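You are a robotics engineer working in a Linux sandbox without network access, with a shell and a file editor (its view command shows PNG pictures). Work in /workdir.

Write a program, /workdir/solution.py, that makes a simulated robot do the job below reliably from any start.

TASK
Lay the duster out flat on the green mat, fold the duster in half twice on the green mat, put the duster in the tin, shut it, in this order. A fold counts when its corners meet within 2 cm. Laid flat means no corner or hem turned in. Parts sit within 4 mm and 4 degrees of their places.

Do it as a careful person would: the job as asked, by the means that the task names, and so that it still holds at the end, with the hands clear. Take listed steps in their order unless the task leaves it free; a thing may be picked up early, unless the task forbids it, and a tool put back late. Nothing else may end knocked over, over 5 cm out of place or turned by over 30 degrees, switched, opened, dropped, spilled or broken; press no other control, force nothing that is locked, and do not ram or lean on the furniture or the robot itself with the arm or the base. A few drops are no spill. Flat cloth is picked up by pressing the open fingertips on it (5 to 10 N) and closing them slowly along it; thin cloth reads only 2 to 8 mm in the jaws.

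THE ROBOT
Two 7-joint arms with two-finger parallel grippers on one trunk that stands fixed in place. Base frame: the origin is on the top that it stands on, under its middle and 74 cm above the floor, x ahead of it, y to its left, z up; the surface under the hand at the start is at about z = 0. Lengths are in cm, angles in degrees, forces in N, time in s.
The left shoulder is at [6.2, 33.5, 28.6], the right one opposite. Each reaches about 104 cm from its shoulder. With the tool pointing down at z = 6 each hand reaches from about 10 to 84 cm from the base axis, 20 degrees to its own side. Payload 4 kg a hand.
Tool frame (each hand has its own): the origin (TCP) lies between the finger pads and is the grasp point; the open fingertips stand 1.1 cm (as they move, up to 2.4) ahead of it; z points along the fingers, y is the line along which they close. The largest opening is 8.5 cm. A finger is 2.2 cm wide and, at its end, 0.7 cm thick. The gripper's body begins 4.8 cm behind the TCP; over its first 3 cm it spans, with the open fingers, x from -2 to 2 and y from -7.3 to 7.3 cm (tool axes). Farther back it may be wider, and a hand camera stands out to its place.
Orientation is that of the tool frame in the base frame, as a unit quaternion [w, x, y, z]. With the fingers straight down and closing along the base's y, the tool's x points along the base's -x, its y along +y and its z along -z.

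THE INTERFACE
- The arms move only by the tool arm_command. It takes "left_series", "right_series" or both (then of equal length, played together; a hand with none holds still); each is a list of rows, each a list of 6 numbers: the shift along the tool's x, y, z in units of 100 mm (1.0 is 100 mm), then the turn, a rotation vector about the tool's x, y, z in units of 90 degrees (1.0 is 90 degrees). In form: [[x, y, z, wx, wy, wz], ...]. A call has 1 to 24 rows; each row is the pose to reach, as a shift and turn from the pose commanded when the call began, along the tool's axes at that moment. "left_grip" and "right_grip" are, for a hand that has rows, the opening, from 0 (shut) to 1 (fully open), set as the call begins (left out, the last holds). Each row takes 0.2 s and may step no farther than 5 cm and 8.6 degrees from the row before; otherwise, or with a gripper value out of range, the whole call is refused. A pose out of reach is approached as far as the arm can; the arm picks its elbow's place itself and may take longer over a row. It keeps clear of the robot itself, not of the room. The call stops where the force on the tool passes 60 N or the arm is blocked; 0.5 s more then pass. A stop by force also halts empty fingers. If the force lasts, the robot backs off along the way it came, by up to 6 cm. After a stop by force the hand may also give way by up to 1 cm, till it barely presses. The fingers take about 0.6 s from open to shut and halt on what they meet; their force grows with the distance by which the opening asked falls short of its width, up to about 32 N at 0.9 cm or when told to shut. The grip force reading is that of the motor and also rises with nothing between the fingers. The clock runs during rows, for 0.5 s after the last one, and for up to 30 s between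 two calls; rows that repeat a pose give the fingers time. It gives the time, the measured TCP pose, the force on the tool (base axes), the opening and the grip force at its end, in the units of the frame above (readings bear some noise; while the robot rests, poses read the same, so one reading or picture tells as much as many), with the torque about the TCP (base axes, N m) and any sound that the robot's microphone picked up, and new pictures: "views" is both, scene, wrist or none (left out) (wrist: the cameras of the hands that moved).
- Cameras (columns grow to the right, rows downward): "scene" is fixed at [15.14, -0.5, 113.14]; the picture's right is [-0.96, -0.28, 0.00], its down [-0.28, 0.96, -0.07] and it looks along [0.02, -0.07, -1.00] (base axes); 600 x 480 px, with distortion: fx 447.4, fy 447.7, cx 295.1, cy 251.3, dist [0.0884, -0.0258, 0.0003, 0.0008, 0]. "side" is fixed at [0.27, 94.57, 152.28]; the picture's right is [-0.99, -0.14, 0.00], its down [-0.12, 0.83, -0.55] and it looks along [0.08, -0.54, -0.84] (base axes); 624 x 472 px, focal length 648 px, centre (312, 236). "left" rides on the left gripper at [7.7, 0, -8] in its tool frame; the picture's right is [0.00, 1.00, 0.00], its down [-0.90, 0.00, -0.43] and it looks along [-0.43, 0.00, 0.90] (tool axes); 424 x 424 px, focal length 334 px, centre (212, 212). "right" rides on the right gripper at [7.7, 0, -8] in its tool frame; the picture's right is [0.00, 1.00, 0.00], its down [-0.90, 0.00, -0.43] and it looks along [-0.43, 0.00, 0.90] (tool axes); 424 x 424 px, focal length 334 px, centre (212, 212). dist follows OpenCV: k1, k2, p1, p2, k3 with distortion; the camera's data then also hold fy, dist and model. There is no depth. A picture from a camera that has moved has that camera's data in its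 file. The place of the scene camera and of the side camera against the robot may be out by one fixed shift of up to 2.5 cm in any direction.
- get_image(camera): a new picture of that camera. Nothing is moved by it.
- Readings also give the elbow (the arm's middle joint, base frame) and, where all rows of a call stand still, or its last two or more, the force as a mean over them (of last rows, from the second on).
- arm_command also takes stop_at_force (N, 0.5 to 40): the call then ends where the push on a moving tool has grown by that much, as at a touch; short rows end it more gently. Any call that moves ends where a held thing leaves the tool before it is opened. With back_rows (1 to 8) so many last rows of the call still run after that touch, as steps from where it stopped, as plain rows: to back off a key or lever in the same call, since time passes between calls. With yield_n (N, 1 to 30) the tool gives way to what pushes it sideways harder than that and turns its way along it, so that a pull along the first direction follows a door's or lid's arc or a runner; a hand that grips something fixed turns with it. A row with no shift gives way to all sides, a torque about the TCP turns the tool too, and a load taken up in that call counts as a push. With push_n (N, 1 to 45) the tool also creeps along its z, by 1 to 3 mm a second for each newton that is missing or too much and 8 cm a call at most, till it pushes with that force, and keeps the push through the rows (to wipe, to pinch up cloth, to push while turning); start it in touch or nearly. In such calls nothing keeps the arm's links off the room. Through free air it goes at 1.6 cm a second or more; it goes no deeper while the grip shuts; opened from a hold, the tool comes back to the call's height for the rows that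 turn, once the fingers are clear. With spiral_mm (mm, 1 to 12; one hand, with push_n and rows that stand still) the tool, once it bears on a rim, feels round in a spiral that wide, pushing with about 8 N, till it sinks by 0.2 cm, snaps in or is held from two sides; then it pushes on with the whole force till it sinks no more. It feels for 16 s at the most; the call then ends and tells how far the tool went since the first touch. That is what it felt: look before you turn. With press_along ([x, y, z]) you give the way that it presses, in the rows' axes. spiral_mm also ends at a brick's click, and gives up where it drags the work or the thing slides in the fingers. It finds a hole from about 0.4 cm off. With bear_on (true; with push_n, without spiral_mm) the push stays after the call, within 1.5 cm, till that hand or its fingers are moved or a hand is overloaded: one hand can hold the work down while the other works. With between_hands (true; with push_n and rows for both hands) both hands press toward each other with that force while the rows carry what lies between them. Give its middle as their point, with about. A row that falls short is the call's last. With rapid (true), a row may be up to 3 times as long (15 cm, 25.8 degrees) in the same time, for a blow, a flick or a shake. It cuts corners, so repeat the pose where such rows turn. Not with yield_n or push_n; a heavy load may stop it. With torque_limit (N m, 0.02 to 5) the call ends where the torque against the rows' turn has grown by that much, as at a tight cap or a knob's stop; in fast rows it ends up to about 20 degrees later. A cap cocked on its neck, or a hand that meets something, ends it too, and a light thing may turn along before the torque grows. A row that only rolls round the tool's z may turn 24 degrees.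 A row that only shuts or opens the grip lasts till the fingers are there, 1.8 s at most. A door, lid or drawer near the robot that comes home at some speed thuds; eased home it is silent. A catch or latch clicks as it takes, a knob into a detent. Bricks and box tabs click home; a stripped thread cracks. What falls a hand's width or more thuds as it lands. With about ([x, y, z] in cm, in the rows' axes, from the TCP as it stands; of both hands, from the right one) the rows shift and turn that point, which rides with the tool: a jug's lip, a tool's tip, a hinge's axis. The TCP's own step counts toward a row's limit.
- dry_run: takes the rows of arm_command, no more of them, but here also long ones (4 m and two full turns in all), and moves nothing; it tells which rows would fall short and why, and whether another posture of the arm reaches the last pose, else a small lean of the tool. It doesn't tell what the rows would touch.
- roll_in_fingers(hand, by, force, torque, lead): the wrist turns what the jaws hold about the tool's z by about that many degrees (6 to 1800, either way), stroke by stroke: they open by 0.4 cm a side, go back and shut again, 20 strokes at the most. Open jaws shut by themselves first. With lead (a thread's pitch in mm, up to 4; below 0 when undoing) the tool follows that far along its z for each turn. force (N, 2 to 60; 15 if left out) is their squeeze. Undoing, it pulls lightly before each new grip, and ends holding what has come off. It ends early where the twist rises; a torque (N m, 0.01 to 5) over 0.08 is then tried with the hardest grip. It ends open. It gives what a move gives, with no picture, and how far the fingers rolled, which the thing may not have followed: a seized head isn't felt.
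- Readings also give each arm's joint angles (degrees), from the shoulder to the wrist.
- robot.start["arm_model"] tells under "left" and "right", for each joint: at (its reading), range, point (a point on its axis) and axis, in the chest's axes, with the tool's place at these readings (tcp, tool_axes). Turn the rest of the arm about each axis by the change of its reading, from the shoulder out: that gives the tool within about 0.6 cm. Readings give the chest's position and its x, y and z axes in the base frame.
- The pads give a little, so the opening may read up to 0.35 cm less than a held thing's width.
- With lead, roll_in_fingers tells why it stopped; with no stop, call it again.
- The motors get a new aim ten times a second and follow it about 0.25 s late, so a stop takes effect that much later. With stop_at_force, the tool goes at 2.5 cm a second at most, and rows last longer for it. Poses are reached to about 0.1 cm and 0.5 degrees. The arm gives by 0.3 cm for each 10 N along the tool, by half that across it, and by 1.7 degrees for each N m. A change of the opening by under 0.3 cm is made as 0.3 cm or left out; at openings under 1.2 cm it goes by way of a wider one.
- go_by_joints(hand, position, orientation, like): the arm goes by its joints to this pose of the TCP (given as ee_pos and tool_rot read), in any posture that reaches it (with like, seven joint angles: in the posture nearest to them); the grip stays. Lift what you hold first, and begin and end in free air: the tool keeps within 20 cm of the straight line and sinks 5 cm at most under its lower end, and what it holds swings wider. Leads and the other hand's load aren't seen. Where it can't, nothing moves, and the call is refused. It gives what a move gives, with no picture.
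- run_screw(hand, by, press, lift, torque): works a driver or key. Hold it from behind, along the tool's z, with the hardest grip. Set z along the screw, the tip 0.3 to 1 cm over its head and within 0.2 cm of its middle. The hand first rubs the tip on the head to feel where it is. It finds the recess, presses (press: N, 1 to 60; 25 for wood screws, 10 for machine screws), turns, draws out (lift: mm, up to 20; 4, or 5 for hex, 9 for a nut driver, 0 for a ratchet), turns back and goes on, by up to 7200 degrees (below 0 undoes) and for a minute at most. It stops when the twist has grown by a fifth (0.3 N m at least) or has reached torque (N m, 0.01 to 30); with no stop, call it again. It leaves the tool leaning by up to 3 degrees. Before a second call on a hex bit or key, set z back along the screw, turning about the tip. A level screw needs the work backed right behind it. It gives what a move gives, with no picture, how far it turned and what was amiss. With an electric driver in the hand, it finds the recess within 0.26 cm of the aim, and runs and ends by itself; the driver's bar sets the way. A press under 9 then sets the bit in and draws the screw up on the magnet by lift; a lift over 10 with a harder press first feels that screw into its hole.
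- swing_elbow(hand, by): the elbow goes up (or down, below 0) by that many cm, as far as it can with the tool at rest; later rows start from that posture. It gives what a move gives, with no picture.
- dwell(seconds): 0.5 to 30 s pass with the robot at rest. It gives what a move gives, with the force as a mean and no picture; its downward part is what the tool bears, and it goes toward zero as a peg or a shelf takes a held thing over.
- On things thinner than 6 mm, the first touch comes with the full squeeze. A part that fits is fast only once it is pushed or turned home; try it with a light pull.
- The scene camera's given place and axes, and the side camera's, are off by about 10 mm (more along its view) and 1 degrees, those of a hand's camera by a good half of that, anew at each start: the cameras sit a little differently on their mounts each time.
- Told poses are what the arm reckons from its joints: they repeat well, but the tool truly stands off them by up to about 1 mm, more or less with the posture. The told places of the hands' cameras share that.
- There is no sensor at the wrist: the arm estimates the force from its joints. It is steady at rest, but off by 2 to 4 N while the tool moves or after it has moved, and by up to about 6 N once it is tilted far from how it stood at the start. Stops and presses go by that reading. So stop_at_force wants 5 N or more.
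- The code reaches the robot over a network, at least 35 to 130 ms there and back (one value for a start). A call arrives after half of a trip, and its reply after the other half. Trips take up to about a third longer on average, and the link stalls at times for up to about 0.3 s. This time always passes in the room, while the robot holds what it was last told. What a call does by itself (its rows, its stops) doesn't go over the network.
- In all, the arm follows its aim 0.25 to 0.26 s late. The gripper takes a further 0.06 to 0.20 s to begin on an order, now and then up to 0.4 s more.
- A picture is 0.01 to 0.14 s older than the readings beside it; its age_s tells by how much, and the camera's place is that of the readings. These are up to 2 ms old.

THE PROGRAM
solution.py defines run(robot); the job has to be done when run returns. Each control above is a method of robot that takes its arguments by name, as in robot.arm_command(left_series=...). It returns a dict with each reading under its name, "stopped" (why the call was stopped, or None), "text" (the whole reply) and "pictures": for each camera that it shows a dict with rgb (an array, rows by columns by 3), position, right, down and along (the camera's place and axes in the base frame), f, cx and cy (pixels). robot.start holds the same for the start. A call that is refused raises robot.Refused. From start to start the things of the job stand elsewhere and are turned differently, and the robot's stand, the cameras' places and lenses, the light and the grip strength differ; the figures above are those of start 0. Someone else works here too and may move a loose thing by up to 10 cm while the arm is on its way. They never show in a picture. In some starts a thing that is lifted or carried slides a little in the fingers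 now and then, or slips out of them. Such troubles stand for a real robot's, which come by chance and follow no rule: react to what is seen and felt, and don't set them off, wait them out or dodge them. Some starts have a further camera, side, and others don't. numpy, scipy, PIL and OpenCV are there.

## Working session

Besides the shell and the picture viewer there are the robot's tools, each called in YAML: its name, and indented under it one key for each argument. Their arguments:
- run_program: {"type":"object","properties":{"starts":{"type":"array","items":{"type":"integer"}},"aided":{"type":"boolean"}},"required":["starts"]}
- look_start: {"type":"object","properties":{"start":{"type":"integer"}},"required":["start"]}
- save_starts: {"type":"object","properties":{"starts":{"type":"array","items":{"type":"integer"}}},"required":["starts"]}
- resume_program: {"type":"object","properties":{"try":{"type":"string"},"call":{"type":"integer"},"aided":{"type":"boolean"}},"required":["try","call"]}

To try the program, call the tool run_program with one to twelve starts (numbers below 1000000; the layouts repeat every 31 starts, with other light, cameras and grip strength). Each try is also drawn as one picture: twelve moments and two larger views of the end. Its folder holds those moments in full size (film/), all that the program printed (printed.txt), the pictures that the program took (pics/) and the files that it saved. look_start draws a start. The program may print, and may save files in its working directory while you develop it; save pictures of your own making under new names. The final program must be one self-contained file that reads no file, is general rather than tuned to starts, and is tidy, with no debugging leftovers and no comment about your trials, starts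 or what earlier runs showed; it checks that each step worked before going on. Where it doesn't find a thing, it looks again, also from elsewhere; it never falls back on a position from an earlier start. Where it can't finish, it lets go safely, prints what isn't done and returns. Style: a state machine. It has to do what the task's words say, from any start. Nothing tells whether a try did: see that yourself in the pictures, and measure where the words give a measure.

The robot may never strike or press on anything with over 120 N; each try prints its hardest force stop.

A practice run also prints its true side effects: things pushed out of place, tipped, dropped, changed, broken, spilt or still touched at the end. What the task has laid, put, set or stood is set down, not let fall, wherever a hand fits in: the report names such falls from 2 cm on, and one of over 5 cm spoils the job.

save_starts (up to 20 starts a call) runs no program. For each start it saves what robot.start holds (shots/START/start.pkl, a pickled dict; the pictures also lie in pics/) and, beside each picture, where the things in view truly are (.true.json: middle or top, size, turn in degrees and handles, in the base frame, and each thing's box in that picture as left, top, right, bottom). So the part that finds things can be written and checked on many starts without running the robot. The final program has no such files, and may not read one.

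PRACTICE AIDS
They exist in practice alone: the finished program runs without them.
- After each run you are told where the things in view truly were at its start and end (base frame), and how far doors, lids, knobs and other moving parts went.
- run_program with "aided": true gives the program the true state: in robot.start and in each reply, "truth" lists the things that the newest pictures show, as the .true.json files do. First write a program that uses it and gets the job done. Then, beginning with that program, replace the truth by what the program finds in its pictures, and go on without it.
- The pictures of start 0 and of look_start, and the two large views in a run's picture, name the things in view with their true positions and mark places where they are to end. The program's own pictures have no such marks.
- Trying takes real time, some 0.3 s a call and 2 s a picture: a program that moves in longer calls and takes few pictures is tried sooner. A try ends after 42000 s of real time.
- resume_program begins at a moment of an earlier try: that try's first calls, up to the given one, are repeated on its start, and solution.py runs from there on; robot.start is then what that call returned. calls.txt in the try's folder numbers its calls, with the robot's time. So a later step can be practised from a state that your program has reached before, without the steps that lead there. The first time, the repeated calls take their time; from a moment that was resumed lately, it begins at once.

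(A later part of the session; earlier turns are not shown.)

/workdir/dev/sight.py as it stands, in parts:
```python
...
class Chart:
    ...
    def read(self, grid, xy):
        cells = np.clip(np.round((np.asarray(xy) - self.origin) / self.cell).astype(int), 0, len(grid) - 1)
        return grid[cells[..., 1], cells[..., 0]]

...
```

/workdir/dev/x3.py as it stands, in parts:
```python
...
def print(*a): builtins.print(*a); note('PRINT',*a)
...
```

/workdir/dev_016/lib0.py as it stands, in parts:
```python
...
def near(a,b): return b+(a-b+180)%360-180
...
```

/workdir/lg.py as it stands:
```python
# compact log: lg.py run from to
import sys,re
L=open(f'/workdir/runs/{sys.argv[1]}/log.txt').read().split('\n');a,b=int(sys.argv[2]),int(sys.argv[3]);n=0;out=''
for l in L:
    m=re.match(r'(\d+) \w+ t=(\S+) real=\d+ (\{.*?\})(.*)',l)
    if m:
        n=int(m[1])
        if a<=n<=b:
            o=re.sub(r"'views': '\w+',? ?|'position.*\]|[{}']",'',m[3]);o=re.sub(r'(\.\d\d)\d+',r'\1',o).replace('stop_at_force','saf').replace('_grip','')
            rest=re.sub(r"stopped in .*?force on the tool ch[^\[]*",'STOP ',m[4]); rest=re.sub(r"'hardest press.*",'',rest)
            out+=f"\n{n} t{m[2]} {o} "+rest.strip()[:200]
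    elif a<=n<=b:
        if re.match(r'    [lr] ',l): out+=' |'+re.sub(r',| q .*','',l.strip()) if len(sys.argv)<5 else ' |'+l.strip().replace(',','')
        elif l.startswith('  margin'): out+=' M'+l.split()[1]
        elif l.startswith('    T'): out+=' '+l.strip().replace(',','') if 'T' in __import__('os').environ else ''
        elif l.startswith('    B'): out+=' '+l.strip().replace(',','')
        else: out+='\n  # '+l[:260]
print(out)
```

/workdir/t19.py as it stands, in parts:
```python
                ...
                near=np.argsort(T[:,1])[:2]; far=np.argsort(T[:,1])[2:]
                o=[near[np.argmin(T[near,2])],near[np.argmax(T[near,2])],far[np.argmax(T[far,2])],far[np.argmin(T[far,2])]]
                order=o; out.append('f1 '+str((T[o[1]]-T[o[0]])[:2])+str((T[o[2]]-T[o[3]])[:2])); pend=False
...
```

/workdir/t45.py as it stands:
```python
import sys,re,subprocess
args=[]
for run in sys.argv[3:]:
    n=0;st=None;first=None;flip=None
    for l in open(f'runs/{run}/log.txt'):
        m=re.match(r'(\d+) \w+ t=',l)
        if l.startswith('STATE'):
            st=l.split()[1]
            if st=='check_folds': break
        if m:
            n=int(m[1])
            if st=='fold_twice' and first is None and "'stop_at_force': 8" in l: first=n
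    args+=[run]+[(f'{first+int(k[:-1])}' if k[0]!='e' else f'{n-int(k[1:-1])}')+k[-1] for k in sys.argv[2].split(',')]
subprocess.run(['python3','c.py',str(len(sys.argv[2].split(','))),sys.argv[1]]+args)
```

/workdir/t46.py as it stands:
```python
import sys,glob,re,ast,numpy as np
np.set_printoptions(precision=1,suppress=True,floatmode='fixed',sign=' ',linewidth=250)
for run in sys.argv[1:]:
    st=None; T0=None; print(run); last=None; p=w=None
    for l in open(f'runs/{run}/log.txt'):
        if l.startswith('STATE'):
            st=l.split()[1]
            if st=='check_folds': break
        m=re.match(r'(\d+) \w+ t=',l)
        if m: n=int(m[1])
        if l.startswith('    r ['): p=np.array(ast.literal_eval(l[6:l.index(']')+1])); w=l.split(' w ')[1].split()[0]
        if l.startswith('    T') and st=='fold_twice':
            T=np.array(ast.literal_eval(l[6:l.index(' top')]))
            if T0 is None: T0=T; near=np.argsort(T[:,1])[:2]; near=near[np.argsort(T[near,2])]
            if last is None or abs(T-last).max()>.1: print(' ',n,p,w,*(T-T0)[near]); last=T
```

View /workdir/m.png

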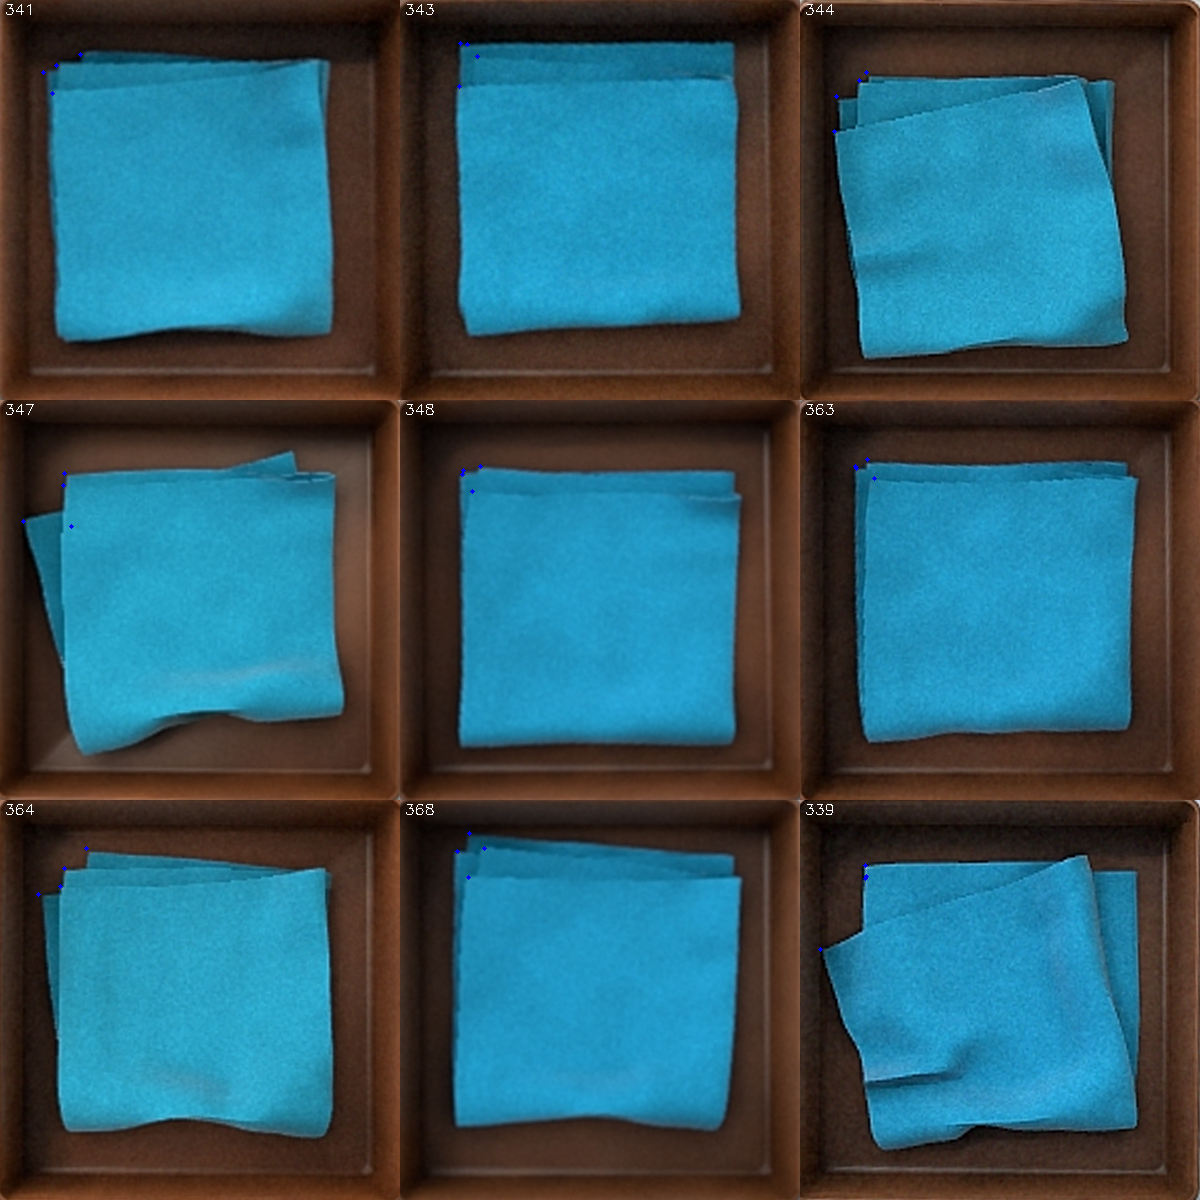

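```bash
cd /workdir; python3 - <<'E'
s=open('t19.py').read()
s=s.replace("o=[near[np.argmin(T[near,2])],near[np.argmax(T[near,2])],far[np.argmax(T[far,2])],far[np.argmin(T[far,2])]]","o=[*near[np.argsort(T[near,2]-1e-3*T[near,0])],*far[np.argsort(T[far,2]-1e-3*T[far,0])][::-1]]")
open('t19.py','w').write(s)
E
python3 t19.py 048 | cut -c1-170; python3 t19.py 049; python3 t45.py 260 -5r,-1r,2r,5r,8r,e2r 049_start386 049_start392 049_start377
```

```text
341 9.0/4.8 S0   f1 [ 0.4 -0.1][-0.3  0.3] | fol 1.2 [ 0.5  0.3][ 0.3  0.9][-0.1 -0.2] z0.8 | tin 2.4 [-1.4 -1.9][-1.2 -0.5][-1.8 -0.9] at[-6.0  7.3] | tin 2.4 [-1.4 -1.9
342 9.0/4.8      f1 [ 0.3 -0.2][-0.3 -0.3] | fol 4.9 [ 1.5  2.2][ 2.6  3.6][-0.3 -0.3] z0.2
343 9.0/4.8 S0   f1 [-0.2  0.4][-0.3 -0.1] | fol 0.8 [ 0.1  0.1][-0.2 -0.6][ 0.0 -0.4] z0.5 | tin 2.2 [ 0.5 -0.6][-0.4 -2.1][-0.3  0.0] at[-6.6  7.8]
344 9.0/4.8 S0   f1 [-0.2  0.3][ 0.1  0.0] | fol 0.9 [ 0.2  0.4][ 0.0  0.7][ 0.1 -0.2] z0.6 | tin 3.5 [-1.6 -3.0][-0.3 -0.4][-1.5 -1.2] at[-6.7  6.4]
347 9.0/4.8 S0   f1 [ 0.1  0.0][-1.4  0.7] | fol 2.2 [-1.0  1.4][-1.0  2.0][-1.4  1.2] z0.4 | tin 3.2 [-0.4  2.1][-0.4  2.7][-2.4  0.3] at[-6.4  3.7]
348 9.0/4.8 S0   f1 [ 0.4 -0.2][ 0.1 -0.3] | fol 1.2 [-0.2 -1.0][ 0.7 -0.2][ 0.1 -0.5] z0.4 | tin 1.3 [ 0.4 -1.0][ 0.8  0.2][-0.1 -0.2] at[-6.8  6.5]
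350 9.0/4.8      f1 [-1.9 -1.2][-0.1  0.0] | fol 4.0 [ 3.4  1.9][ 2.7  2.7][ 0.0 -0.1] z0.2
353 9.0/4.8      f1 [ 0.1 -0.2][ 0.1 -0.1] | fol 1.9 [ 1.3  0.4][ 1.2  1.3][ 0.1 -0.2] z0.4
356 9.0/4.8      f1 [-0.2 -0.1][-0.5  1.4] | fol 4.6 [ 2.4  2.2][ 2.8  3.6][ 0.2  2.0] z0.7
363 9.0/4.8 S0   f1 [ 0.2 -0.4][-0.3 -0.4] | fol 1.5 [ 0.3 -0.9][-0.3 -0.1][ 0.0 -0.5] z1.2 | tin 1.5 [ 0.9 -0.5][ 0.5  0.4][-0.1  0.1] at[-7.2  6.6] | tin 1.5 [ 0.9 -0.5
364 9.0/4.8 S0   f1 [ 0.5  0.2][ 0.2 -0.1] | fol 1.0 [-0.3  0.0][-0.2  0.6][ 0.1 -0.3] z0.8 | tin 3.3 [-1.3 -1.9][-1.1 -1.0][-2.4 -2.3] at[-5.7  7.6]
368 9.0/4.8 S0   f1 [ 0.1 -0.2][ 0.0 -0.4] | fol 0.9 [ 0.0 -0.7][-0.2  0.0][ 0.0 -0.3] z0.6 | tin 2.3 [-0.1 -2.2][ 0.8 -0.8][-0.6 -0.9] at[-6.5  8.3] | tin 2.3 [-0.0 -2.2
372 9.3/4.8      f1 [ 0.3 -0.1][ 0.0  0.0]
377 9.3/4.8 S 0.5 f1 [ 0.3 -0.4][ 0.0 -0.3] | fol 1.0 [-0.3 -0.8][ 0.1  0.1][-0.1 -0.3] z0.4
378 9.3/4.8 S 0.5 f1 [ 0.2 -0.3][-1.3  0.1] | fol 1.7 [-0.9  0.0][-1.1  0.8][-1.3  0.1] z1.0
380 9.3/4.8 S 0.5 f1 [-0.1  0.2][ 0.1 -0.4] | fol 1.3 [ 0.3 -0.7][ 0.1 -0.1][ 0.2 -0.4] z1.0
382 9.3/4.8      f1 [ 0.1  0.1][-0.1 -0.3]
386 9.3/4.8      f1 [ 0.0 -0.2][-0.1 -0.2] | fol 4.0 [-3.2 -0.5][-3.9 -0.6][-0.1  0.1] z1.1
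389 9.3/4.8 S 0.5 f1 [ 0.1  0.1][-0.1 -0.1] | fol 0.9 [ 0.1 -0.1][-0.4  0.3][ 0.0 -0.3] z0.9
390 9.3/4.8 S 0.5 f1 [ 0.2  0.1][ 0.1 -0.1] | fol 1.3 [-0.2 -0.1][ 0.0  0.6][ 0.0 -0.3] z1.3
391 9.3/4.8 S 0.5 f1 [ 0.2  0.1][-0.1 -0.2] | fol 1.3 [ 0.3 -0.3][ 0.2  0.2][-0.1 -0.4] z1.2
392 9.3/4.8      f1 [-0.1 -0.2][-0.1  0.1] | fol 1.9 [-0.3 -0.8][ 0.8  0.7][-0.2 -0.3] z1.5
393 9.3/4.8 S 0.5 f1 [ 0.1  0.0][ 0.0 -0.3] | fol 1.1 [ 0.2 -0.5][ 0.1  0.2][ 0.1 -0.3] z1.0
398 9.3/4.8 S 0.5 f1 [-0.1 -0.1][ 0.1 -0.1] | fol 1.1 [ 0.0 -0.6][ 0.0  0.1][ 0.0 -0.2] z0.9
```

View /workdir/m.png

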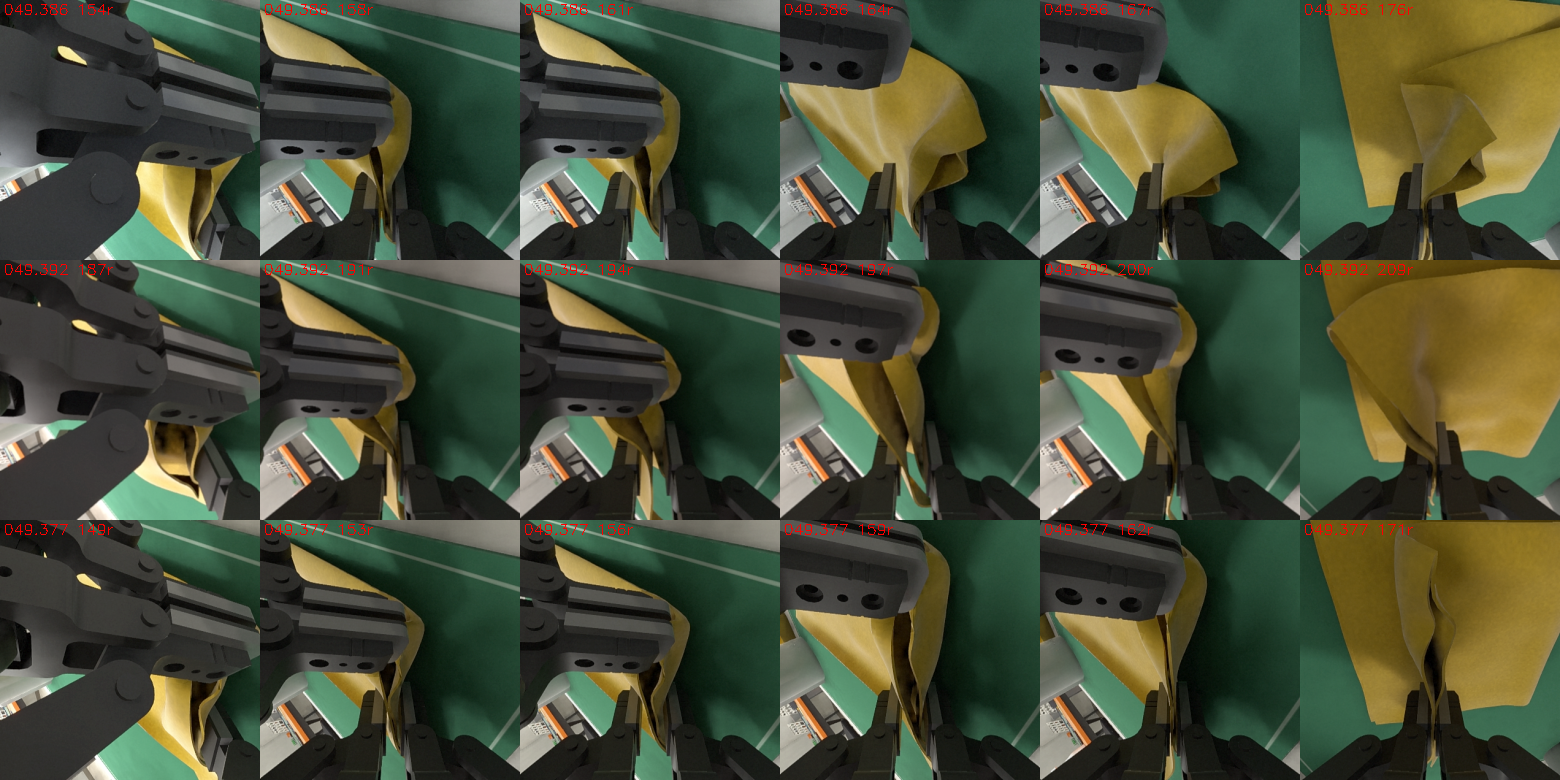

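```bash
cd /workdir; python3 lg.py 049_start386 146 178 | cut -c1-170 | grep -v margin; python3 t46.py 049_start386
```

```text
146 t334.6 left: np.float64(0.16), push_n: 8.9  |l [30.74 3.15 2.75] F [-1.9 -1.4 8.6] M [-0.32 0.08 0.12] w 1.25 4.3
147 t335.8 left: 0.05, push_n: 5.4  |l [30.59 3.38 2.85] F [-4.1 -2.8 7.3] M [-0.11 -0.06 -0.07] w 0.77 14.5
148 t337.0 left: 0.0, push_n: 4.4  |l [30.72 3.73 2.78] F [-3.6 -0.7 3.5] M [-0.07 -0.2 -0.04] w 0.41 4.2
149 t337.8   |l [30.73 3.73 2.78] F [-3.3 -0.7 3.5] w 0.41 3.7 B tin [50.6 -18.9 2.5] -135.0 0 B tin lid [23.4 -43.1 1.8] 97.0 0
150 t338.6   |l [30.86 3.8 3.27] F [-1.9 1.3 -0.5] w 0.36 3.4 B tin [50.6 -18.9 2.5] -135.0 0 B tin lid [23.4 -43.1 1.8] 97.0 0
  # == pinch [. left [30.7, 2.5, 0.5, 0.7, 0.0, -3.3] 3.60 7.50 90.69 0.00] -> True M3.1
151 t342.2   |l [30.02 6.46 7.86] F [0.8 -1.6 -2.5] w 0.36 3.6 B tin [50.6 -18.9 2.5] -135.0 0 B tin lid [23.4 -43.1 1.8] 97.0 0 M3.3
152 t347.7 saf: 15  |r [25.35 0.34 4.72] F [-0.8 -0.4 -1.4] w 7.01 0.0 B tin [50.6 -18.9 2.5] -135.0 0 B tin lid [23.4 -43.1 1.8] 97.0 0 M0.4
153 t350.2 saf: 15  |r [25.35 5.19 4.84] F [0.7 -1.8 -1.2] w 7.01 0.1 B tin [50.6 -18.9 2.5] -135.0 0 B tin lid [23.4 -43.1 1.8] 97.0 0 M0.0
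154 t352.5   |l [30.96 5.2 4.42] F [-1.6 0.1 -0.8] w 0.36 3.4 |r [24.74 5.99 4.94] F [0.5 -0.5 0.1] w 7.01 0.1 B tin [50.6 -18.9 2.5] -135.0 0 B tin lid [23.4 -43.1 1.8] 
155 t353.8 right: 0.52  |r [25.32 4.74 4.28] F [1.3 0.3 -1.9] w 4.49 0.2 B tin [50.6 -18.9 2.5] -135.0 0 B tin lid [23.4 -43.1 1.8] 97.0 0 M-0.4
156 t355.0 right: 0.29  |r [25.27 3.88 3.77] F [0.5 0.2 -0.8] w 2.47 0.2 B tin [50.6 -18.9 2.5] -135.0 0 B tin lid [23.4 -43.1 1.8] 97.0 0 M-0.0
157 t356.3 right: 0.15  |r [25.32 3.47 3.36] F [1.6 1.0 -0.3] w 1.27 0.0 B tin [50.6 -18.9 2.5] -135.0 0 B tin lid [23.4 -43.1 1.8] 97.0 0 M0.2
158 t357.5 right: 0.08  |r [25.36 3.27 3.03] F [-0.8 0.0 1.0] w 0.6 0.3 B tin [50.6 -18.9 2.5] -135.0 0 B tin lid [23.4 -43.1 1.8] 97.0 0 M0.5
159 t359.1 saf: 8  |r [22.86 3.24 3.18] F [0.2 -0.5 0.3] w 0.6 0.0 B tin [50.6 -18.9 2.5] -135.0 0 B tin lid [23.4 -43.1 1.8] 97.0 0
160 t360.4 right: 0.15  |r [22.83 3.24 3.18] F [2.1 -0.5 -1.4] w 1.27 0.1 B tin [50.6 -18.9 2.5] -135.0 0 B tin lid [23.4 -43.1 1.8] 97.0 0 M-0.0
161 t361.6 right: 0.15  |r [25.41 3.47 3.32] F [2.1 -1.3 -0.1] w 1.27 0.1 B tin [50.6 -18.9 2.5] -135.0 0 B tin lid [23.4 -43.1 1.8] 97.0 0 M0.2
162 t362.8 right: 0.05  |r [25.32 3.2 3.04] F [0.2 -0.7 -1.4] w 0.29 3.3 B tin [50.6 -18.9 2.5] -135.0 0 B tin lid [23.4 -43.1 1.8] 97.0 0 M0.6
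163 t364.6 saf: 8 stopped in row 5 (left hand): the held thing left the tool; the commanded pose is now the measured one |r [22.86 3.18 3.02] F [1.3 0.3 -0.4] w 0.29 2.1 
164 t365.8 right: 0.15  |r [22.87 3.18 3.02] F [1.3 0.2 -0.4] w 1.27 0.1 B tin [50.6 -18.9 2.5] -135.0 0 B tin lid [23.4 -43.1 1.8] 97.0 0 M-0.0
165 t367.0 right: 0.15  |r [25.36 3.43 3.37] F [-0.3 -0.1 0.2] w 1.27 0.0 B tin [50.6 -18.9 2.5] -135.0 0 B tin lid [23.4 -43.1 1.8] 97.0 0 M0.2
166 t368.2 right: 0.04  |r [25.32 3.18 3.01] F [-0.4 -2.4 -2.0] w 0.29 2.8 B tin [50.6 -18.9 2.5] -135.0 0 B tin lid [23.4 -43.1 1.8] 97.0 0 M0.6
167 t369.8 saf: 8  |r [22.9 3.14 2.98] F [1.3 -1.9 -1.9] w 0.29 2.0 B tin [50.6 -18.9 2.5] -135.0 0 B tin lid [23.4 -43.1 1.8] 97.0 0
168 t371.0 right: 0.15  |r [22.92 3.15 2.99] F [1.3 -1.7 -2.1] w 1.27 0.0 B tin [50.6 -18.9 2.5] -135.0 0 B tin lid [23.4 -43.1 1.8] 97.0 0
169 t372.2 left: 0.28  |l [30.98 5.18 4.37] F [1.2 -0.9 -0.6] w 2.4 0.1
170 t373.8   |l [32.8 11.08 14.1] F [-0.9 1.1 -0.1] w 2.4 0.1
171 t375.0 right: 0.0  |r [22.83 3.04 3.01] F [0.8 -0.9 -0.8] w 0.24 29.0 B tin [50.6 -18.9 2.5] -135.0 0 B tin lid [23.4 -43.1 1.8] 97.0 0
172 t377.0   |l [32.84 11.11 18.07] F [-0.1 -0.1 -0.4] w 2.4 0.1
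173 t381.6 hand: left,   |l [18.43 36.56 39.75] F [0.6 -0.7 -1.1] w 2.4 0.0
174 t383.8 hand: left,   |l [19.97 62.0 33.29] F [-0.3 1.3 0.6] w 2.4 0.1
175 t384.6   |l [20.02 61.96 33.29] F [-0.1 1.2 0.9] w 2.4 0.0 M3.2
176 t389.8   |r [22.65 24.75 4.22] F [-1.0 -1.6 -0.8] w 0.24 28.3 B tin [50.6 -18.9 2.5] -135.0 0 B tin lid [23.4 -43.1 1.8] 97.0 0
177 t391.4 right: 0.39  |r [22.6 24.74 4.18] F [0.9 -3.0 -1.6] w 3.43 0.0 B tin [50.6 -18.9 2.5] -135.0 0 B tin lid [23.4 -43.1 1.8] 97.0 0 M4.9
178 t395.2   |r [22.63 25.77 14.08] F [-0.4 -1.7 0.6] w 3.43 0.0
  # STATE check_folds after call 178 t 395.2 M5.0
049_start386
  137 [ 25.1  10.0  37.9] 8.47 [ 0.0  0.0  0.0] [ 0.0  0.0  0.0]
  149 [25.6 -9.6 11.5] 7.01 [ 0.9 -0.4  0.0] [ 1.0 -0.7 -0.1]
  150 [25.6 -9.6 11.5] 7.01 [ 1.1 -0.4  0.0] [ 1.3 -0.7 -0.1]
  151 [25.6 -9.6 11.5] 7.01 [ 1.2 -0.5  0.5] [ 2.8 -0.4  1.8]
  152 [ 25.4   0.3   4.7] 7.01 [ 1.1 -0.5  0.5] [ 2.8 -0.4  1.8]
  154 [ 24.7   6.0   4.9] 7.01 [ 1.6 -0.5  0.0] [ 2.4 -0.6  0.7]
  155 [ 25.3   4.7   4.3] 4.49 [ 1.7 -0.5  0.0] [ 2.4 -0.6  0.5]
  157 [ 25.3   3.5   3.4] 1.27 [ 1.8 -0.4  0.0] [ 2.3 -0.6  0.5]
  158 [ 25.4   3.3   3.0] 0.6 [ 1.7 -0.5  0.1] [ 2.3 -0.6  0.6]
  159 [ 22.9   3.2   3.2] 0.6 [ 1.4 -0.1  1.4] [ 1.7 -0.3  2.4]
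  160 [ 22.8   3.2   3.2] 1.27 [ 1.3 -0.3  1.2] [ 1.8 -0.5  1.9]
  161 [ 25.4   3.5   3.3] 1.27 [ 1.8 -0.4  0.0] [ 2.4 -0.5  0.4]
  162 [ 25.3   3.2   3.0] 0.29 [ 1.7 -0.4  0.3] [ 2.3 -0.6  0.8]
  163 [ 22.9   3.2   3.0] 0.29 [-0.3 -0.2  0.0] [-0.1  0.2  0.5]
  164 [ 22.9   3.2   3.0] 1.27 [-0.3 -0.2  0.0] [-0.7  0.1  0.5]
  165 [ 25.4   3.4   3.4] 1.27 [ 2.1 -0.2  0.0] [ 0.9  0.2 -0.1]
  166 [ 25.3   3.2   3.0] 0.29 [ 2.1 -0.2  0.3] [ 1.0  0.2 -0.1]
  167 [ 22.9   3.1   3.0] 0.29 [-0.3  0.0  0.9] [-0.4  0.2  0.3]
  168 [ 22.9   3.1   3.0] 1.27 [-0.1  0.0  0.6] [-0.5  0.2  0.0]
  171 [ 22.8   3.0   3.0] 0.24 [ 0.2 -0.2  0.5] [-0.2  0.1 -0.1]
  176 [ 22.6  24.8   4.2] 0.24 [-1.4 23.5  5.7] [-2.5 24.2  5.2]
  177 [ 22.6  24.7   4.2] 3.43 [-1.5 23.0  6.0] [-3.6 26.0  2.1]
```

```bash
cd /workdir; cat > t52.py <<'E'
import sys,glob,re,collections
c=collections.Counter()
for r in sys.argv[1:]:
  for d in sorted(glob.glob(f'runs/{r}_start*')):
    L=open(d+'/log.txt').read().split('\n'); st=None
    for i,l in enumerate(L):
        if l.startswith('STATE'): st=l.split()[1]
        if l.startswith('== pinch') and l.endswith('True'):
            R=[re.search(r' w (\S+) (\S+)',x).groups() for x in L[max(i-45,0):i] if re.match(r'    [lr] \[',x)]
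            f=float(R[-1][1]); c[st,f<12]+=1
            if f<12:
                A=[re.search(r' w (\S+) (\S+)',x).groups() for x in L[i:i+40] if x.startswith('    '+l.split()[3][0]+' [')]
                print(d[5:],st,' '.join('/'.join(x) for x in R[-5:]),'=>',' '.join('/'.join(x) for x in A[:3]))
        if 'left the tool' in l: print('   ',d[5:],st,l[:20],l.split('}')[-1][:50])
print(c)
E
python3 t52.py 044 045 046 047 048 049
```

```text
044_start158 fold_twice 1.2/4.6 0.32/5.6 0.32/5.0 0.32/5.0 0.32/5.2 => 0.32/5.2 0.32/5.0
044_start161 fold_twice 1.33/4.1 0.36/4.0 0.36/3.4 0.36/3.3 0.32/3.1 => 0.25/34.6 0.25/34.6
044_start161 stow 1.22/1.7 0.5/6.8 0.43/4.9 0.43/5.3 0.43/3.4 => 0.4/3.4 0.4/3.6 0.4/3.4
044_start163 stow 1.17/2.4 0.36/8.6 0.36/8.4 0.36/7.9 0.36/7.7 => 0.36/8.4 0.36/7.4 0.36/8.1
    044_start163 shut 219 arm_ t=460.9 rea  stopped in row 4 (right hand): the held thing lef
    044_start165 shut 224 arm_ t=492.2 rea  stopped in row 11 (right hand): the held thing le
    044_start165 check_lid 235 arm_ t=510.4 rea  stopped in row 4 (right hand): the held thing lef
    044_start165 check_lid 246 arm_ t=528.8 rea  stopped in row 7 (right hand): the held thing lef
    044_start167 spread 49 arm_ t=119.1 real  stopped in row 24 (left hand): the held thing lef
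044_start169 spread 1.16/0.4 0.28/4.0 0.28/3.5 0.28/4.1 0.28/3.2 => 0.28/3.1 0.28/3.0 0.28/3.3
044_start173 stow 1.64/6.7 1.32/0.0 0.48/7.4 0.48/7.5 0.48/6.8 => 0.48/6.7 0.48/6.5 0.48/6.5
    044_start181 spread 51 arm_ t=115.3 real  stopped in row 12 (left hand): the held thing lef
044_start181 stow 1.56/3.0 0.75/10.0 0.65/7.6 0.65/7.9 0.61/6.7 => 0.61/7.0 0.61/5.6 0.61/6.3
045_start158 fold_twice 1.31/6.0 0.81/16.6 0.37/3.6 0.37/3.6 0.32/2.9 => 0.23/29.8 0.23/30.1
045_start158 check_folds 1.24/1.9 0.48/6.2 0.48/6.3 0.48/5.8 0.48/6.0 => 0.48/6.2 0.44/5.5 0.44/4.9
045_start158 stow 1.29/2.0 0.53/5.3 0.53/4.8 0.53/5.5 0.53/5.0 => 0.53/4.5 0.53/4.6 0.53/4.8
045_start160 stow 1.19/0.8 0.48/6.0 0.48/6.0 0.48/6.1 0.48/6.3 => 0.48/6.1 0.48/5.7 0.48/5.6
045_start161 spread 1.33/0.6 0.36/4.5 0.36/5.0 0.36/4.7 0.36/4.8 => 0.36/4.7 0.36/4.8 2.95/0.1
045_start161 stow 1.22/1.8 0.4/3.5 0.4/4.4 0.4/3.9 0.4/3.0 => 0.32/34.8 0.32/34.6 0.32/34.8
045_start163 check_folds 1.2/2.7 0.36/5.0 0.36/5.0 0.36/5.2 0.36/4.3 => 0.36/4.6 0.36/4.7 0.36/4.9
045_start163 stow 1.23/4.0 0.69/12.7 0.69/12.6 0.69/12.1 0.63/11.5 => 0.63/10.5 0.63/10.8 0.63/10.6
045_start165 stow 1.31/1.2 0.48/8.8 0.48/8.7 0.48/8.7 0.48/9.0 => 0.48/8.7 0.48/8.2 0.48/8.1
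045_start167 stow 1.16/2.1 0.52/8.5 0.52/7.9 0.52/8.7 0.52/8.4 => 0.52/7.9 0.52/8.0 0.52/7.9
045_start169 spread 1.12/1.3 0.41/7.4 0.36/7.1 0.36/6.7 0.32/5.6 => 0.32/5.1 0.32/5.0 3.0/0.2
045_start169 stow 1.32/1.5 0.43/4.8 0.43/4.6 0.43/4.6 0.43/5.2 => 0.43/4.7 0.43/4.9 0.43/4.5
    046_start186 spread 195 arm_ t=417.1 rea  stopped in row 3 (right hand): the held thing lef
    046_start186 spread 276 arm_ t=557.6 rea  stopped in row 1 (right hand): the held thing lef
046_start192 spread 1.33/2.6 0.44/4.8 0.44/4.1 0.44/4.9 0.41/4.3 => 0.41/3.5 0.22/29.8 3.03/0.0
046_start192 fold_twice 1.44/4.8 0.81/15.8 0.37/3.5 0.37/2.9 0.37/3.5 => 0.3/29.5 0.3/29.8
046_start192 stow 1.55/4.0 0.7/10.2 0.7/10.2 0.7/9.9 0.67/9.1 => 0.67/9.7 0.67/9.4 0.67/9.5
046_start217 spread 1.45/4.0 0.41/4.6 0.35/4.2 0.35/4.5 0.35/4.0 => 0.35/4.2 0.35/3.8 0.35/4.2
046_start218 spread 1.16/1.2 0.32/5.4 0.32/6.2 0.32/5.9 0.32/5.2 => 0.32/5.2 3.0/0.0 3.04/0.0
046_start218 spread 1.44/2.0 0.32/5.9 0.32/5.6 0.32/5.9 0.24/3.4 => 0.16/31.0 0.16/30.5 0.16/31.0
046_start218 fold_twice 1.08/2.4 0.4/8.4 0.4/7.9 0.4/8.3 0.36/8.4 => 0.36/8.1 0.36/7.9
    046_start239 spread 132 arm_ t=317.2 rea  stopped in row 3 (right hand): the held thing lef
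046_start239 spread 1.36/2.6 0.8/15.9 0.8/15.5 0.8/15.3 0.56/8.5 => 0.24/32.1 0.24/31.3 0.24/31.8
046_start248 spread 1.32/2.8 0.68/9.8 0.68/10.5 0.68/10.4 0.41/3.3 => 0.41/2.6 0.41/2.9 0.41/2.2
046_start248 spread 1.32/1.6 0.32/2.7 0.32/2.5 0.32/2.5 0.32/2.8 => 0.32/2.2 0.32/2.2 0.24/24.0
046_start249 spread 1.48/2.8 0.76/6.3 0.72/6.4 0.72/6.3 0.56/3.4 => 0.24/19.7 0.24/19.9
046_start254 fold_twice 1.21/1.0 0.47/5.3 0.47/5.2 0.47/5.1 0.37/2.7 => 0.25/23.9 0.25/23.5
047_start314 fold_once 1.08/2.9 0.36/6.0 0.27/4.1 0.27/4.3 0.27/4.0 => 0.27/4.0 0.27/3.6 0.27/3.5
    047_start321 spread 105 arm_ t=243.0 rea  stopped in row 3 (right hand): the held thing lef
047_start321 fold_twice 1.45/0.7 0.88/9.3 0.88/9.3 0.88/9.5 0.59/2.7 => 0.24/23.8 0.24/24.2
    047_start321 spread 236 arm_ t=517.9 rea  stopped in row 3 (left hand): the held thing left
047_start323 fold_twice 1.18/1.7 0.37/3.4 0.37/3.4 0.37/3.9 0.37/3.2 => 0.37/2.7 0.37/3.5
047_start323 spread 1.37/2.3 0.44/4.0 0.44/3.9 0.44/3.7 0.44/3.8 => 0.41/3.2 0.22/29.6 0.22/29.9
047_start326 spread 1.15/0.7 0.36/7.6 0.36/6.8 0.36/7.4 0.25/4.2 => 0.25/4.0 0.25/4.3 0.25/3.9
    047_start326 spread 97 arm_ t=235.7 real  stopped in row 3 (right hand): the held thing lef
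047_start326 fold_once 1.15/2.2 0.29/3.8 0.29/3.7 0.29/3.9 0.29/3.7 => 0.29/2.9 0.29/3.5
047_start326 fold_twice 1.15/4.9 0.32/4.9 0.32/4.8 0.32/4.5 0.32/5.1 => 0.32/4.6 0.32/4.6
047_start326 spread 1.19/2.8 0.36/3.9 0.36/4.5 0.36/4.6 0.32/3.9 => 0.32/3.9 0.32/3.4 0.32/3.3
047_start333 spread 1.52/4.3 0.61/6.1 0.61/5.6 0.61/5.8 0.61/5.1 => 0.61/5.2 0.55/4.5 0.55/4.2
047_start334 spread 1.31/2.0 0.51/6.4 0.48/5.6 0.48/6.3 0.35/3.0 => 0.26/27.0
047_start335 fold_twice 1.2/1.2 0.44/8.1 0.44/8.3 0.44/8.5 0.44/8.1 => 0.44/8.0 0.44/7.5
    047_start335 spread 236 arm_ t=515.4 rea  stopped in row 1 (left hand): the held thing left
    047_start335 spread 281 arm_ t=606.2 rea  stopped in row 1 (left hand): the held thing left
047_start337 spread 1.34/2.4 0.51/5.2 0.48/4.5 0.48/4.4 0.45/3.8 => 0.45/3.6 0.45/3.2 0.45/2.5
    047_start338 spread 211 arm_ t=463.4 rea  stopped in row 1 (left hand): the held thing left
047_start338 spread 1.27/2.0 0.48/5.5 0.48/4.8 0.48/4.6 0.48/4.3 => 0.48/4.6 0.43/3.9 0.43/4.3
    047_start338 spread 225 arm_ t=484.1 rea  stopped in row 19 (right hand): the held thing le
    048_start341 fold_twice 180 arm_ t=399.4 rea  stopped in row 5 (right hand): the held thing lef
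048_start341 stow 1.25/2.2 0.48/7.3 0.48/6.3 0.48/6.9 0.43/5.6 => 0.43/5.6 0.43/4.9 0.43/5.3
    048_start341 shut 259 arm_ t=571.7 rea  stopped in row 6 (right hand): the held thing lef
    048_start341 shut 274 arm_ t=601.2 rea  stopped in row 6 (right hand): the held thing lef
048_start342 spread 1.29/6.4 0.82/20.8 0.75/19.6 0.75/19.4 0.48/9.7 => 0.37/5.1 0.37/5.2 0.37/5.2
048_start343 fold_twice 1.31/7.0 0.77/13.1 0.4/4.5 0.4/4.2 0.4/4.1 => 0.35/3.9 0.35/3.8
048_start344 fold_twice 1.39/1.4 0.84/13.8 0.84/12.7 0.84/13.8 0.31/2.4 => 0.24/21.9 0.24/21.8
048_start347 stow 1.2/3.2 0.44/9.4 0.44/7.9 0.44/8.0 0.39/7.5 => 0.39/7.5 0.39/6.6 0.39/7.1
048_start350 fold_twice 1.39/3.2 0.92/13.6 0.73/21.3 0.73/20.9 0.33/11.1 => 0.33/24.4 0.33/25.5
048_start350 spread 1.29/2.3 0.49/6.4 0.49/6.5 0.49/7.3 0.43/6.9 => 0.43/5.9 0.49/6.9 0.43/6.2
048_start353 fold_twice 1.37/5.0 0.84/16.5 0.84/16.2 0.84/15.4 0.65/9.7 => 0.29/31.8 0.29/31.5
048_start353 spread 1.48/1.4 0.68/18.8 0.65/18.9 0.65/18.8 0.29/6.0 => 0.25/5.3
    048_start353 spread 246 arm_ t=568.6 rea  stopped in row 3 (right hand): the held thing lef
048_start363 fold_twice 1.32/5.7 0.73/20.3 0.4/6.6 0.4/7.0 0.36/6.3 => 0.36/6.2 0.36/6.1
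    048_start363 shut 256 arm_ t=563.6 rea  stopped in row 8 (right hand): the held thing lef
    048_start363 shut 275 arm_ t=606.0 rea  stopped in row 13 (right hand): the held thing le
    048_start364 spread 51 arm_ t=129.9 real  stopped in row 15 (left hand): the held thing lef
048_start364 spread 1.21/0.5 0.31/4.5 0.31/3.7 0.31/4.0 0.27/3.5 => 0.27/3.9
    048_start364 spread 141 arm_ t=334.6 rea  stopped in row 2 (right hand): the held thing lef
048_start364 stow 1.33/2.5 0.47/7.0 0.47/6.7 0.47/6.8 0.43/5.8 => 0.43/5.7 0.43/5.8 0.43/6.1
048_start368 fold_once 1.04/2.8 0.36/4.6 0.33/4.5 0.33/3.5 0.29/3.6 => 0.29/3.7 0.29/3.6 0.29/3.4
048_start368 fold_twice 1.2/6.7 0.88/15.9 0.75/12.9 0.75/12.8 0.36/3.1 => 0.33/2.6 0.36/3.0
    048_start368 shut 245 arm_ t=550.0 rea  stopped in row 7 (right hand): the held thing lef
049_start377 fold_once 1.16/2.1 0.28/3.5 0.28/3.2 0.28/3.5 0.28/3.3 => 0.28/2.8 0.28/3.0 0.28/3.1
049_start378 spread 1.27/0.5 0.43/8.6 0.43/8.4 0.43/8.8 0.4/7.6 => 0.4/7.7 3.01/0.0 3.01/0.0
049_start378 fold_twice 1.33/6.0 0.78/21.9 0.78/20.6 0.78/20.7 0.4/6.7 => 0.37/5.9 0.37/5.7
049_start382 fold_twice 1.48/1.0 0.92/12.8 0.32/10.9 0.32/11.0 0.28/11.5 => 0.28/10.8 0.28/10.4
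    049_start382 fold_twice 200 arm_ t=423.9 rea  stopped in row 5 (right hand): the held thing lef
049_start386 fold_twice 1.25/4.3 0.77/14.5 0.41/4.2 0.41/3.7 0.36/3.4 => 0.36/3.6 0.36/3.4
    049_start386 fold_twice 163 arm_ t=364.6 rea  stopped in row 5 (left hand): the held thing left
049_start389 spread 1.48/2.8 0.28/3.7 0.28/3.5 0.28/3.6 0.28/3.2 => 0.28/3.6 0.28/3.4 0.28/2.9
049_start390 fold_twice 1.28/3.9 0.88/19.8 0.88/20.2 0.88/19.6 0.41/5.1 => 0.36/4.3 0.36/4.8
    049_start390 stow 203 arm_ t=438.5 rea  stopped in row 3 (right hand): the held thing lef
049_start398 fold_once 1.2/0.1 0.44/6.8 0.37/5.2 0.37/4.5 0.28/3.0 => 0.28/2.1 0.28/2.2 0.28/2.9
049_start398 fold_twice 1.45/2.5 0.92/13.8 0.32/12.2 0.32/12.0 0.28/11.8 => 0.28/11.7 0.28/11.6
Counter({('spread', False): 301, ('fold_once', False): 127, ('fold_twice', False): 41, ('stow', False): 31, ('spread', True): 24, ('fold_twice', True): 21, ('stow', True): 15, ('check_folds', False): 5, ('fold_once', True): 5, ('check_folds', True): 2})
```

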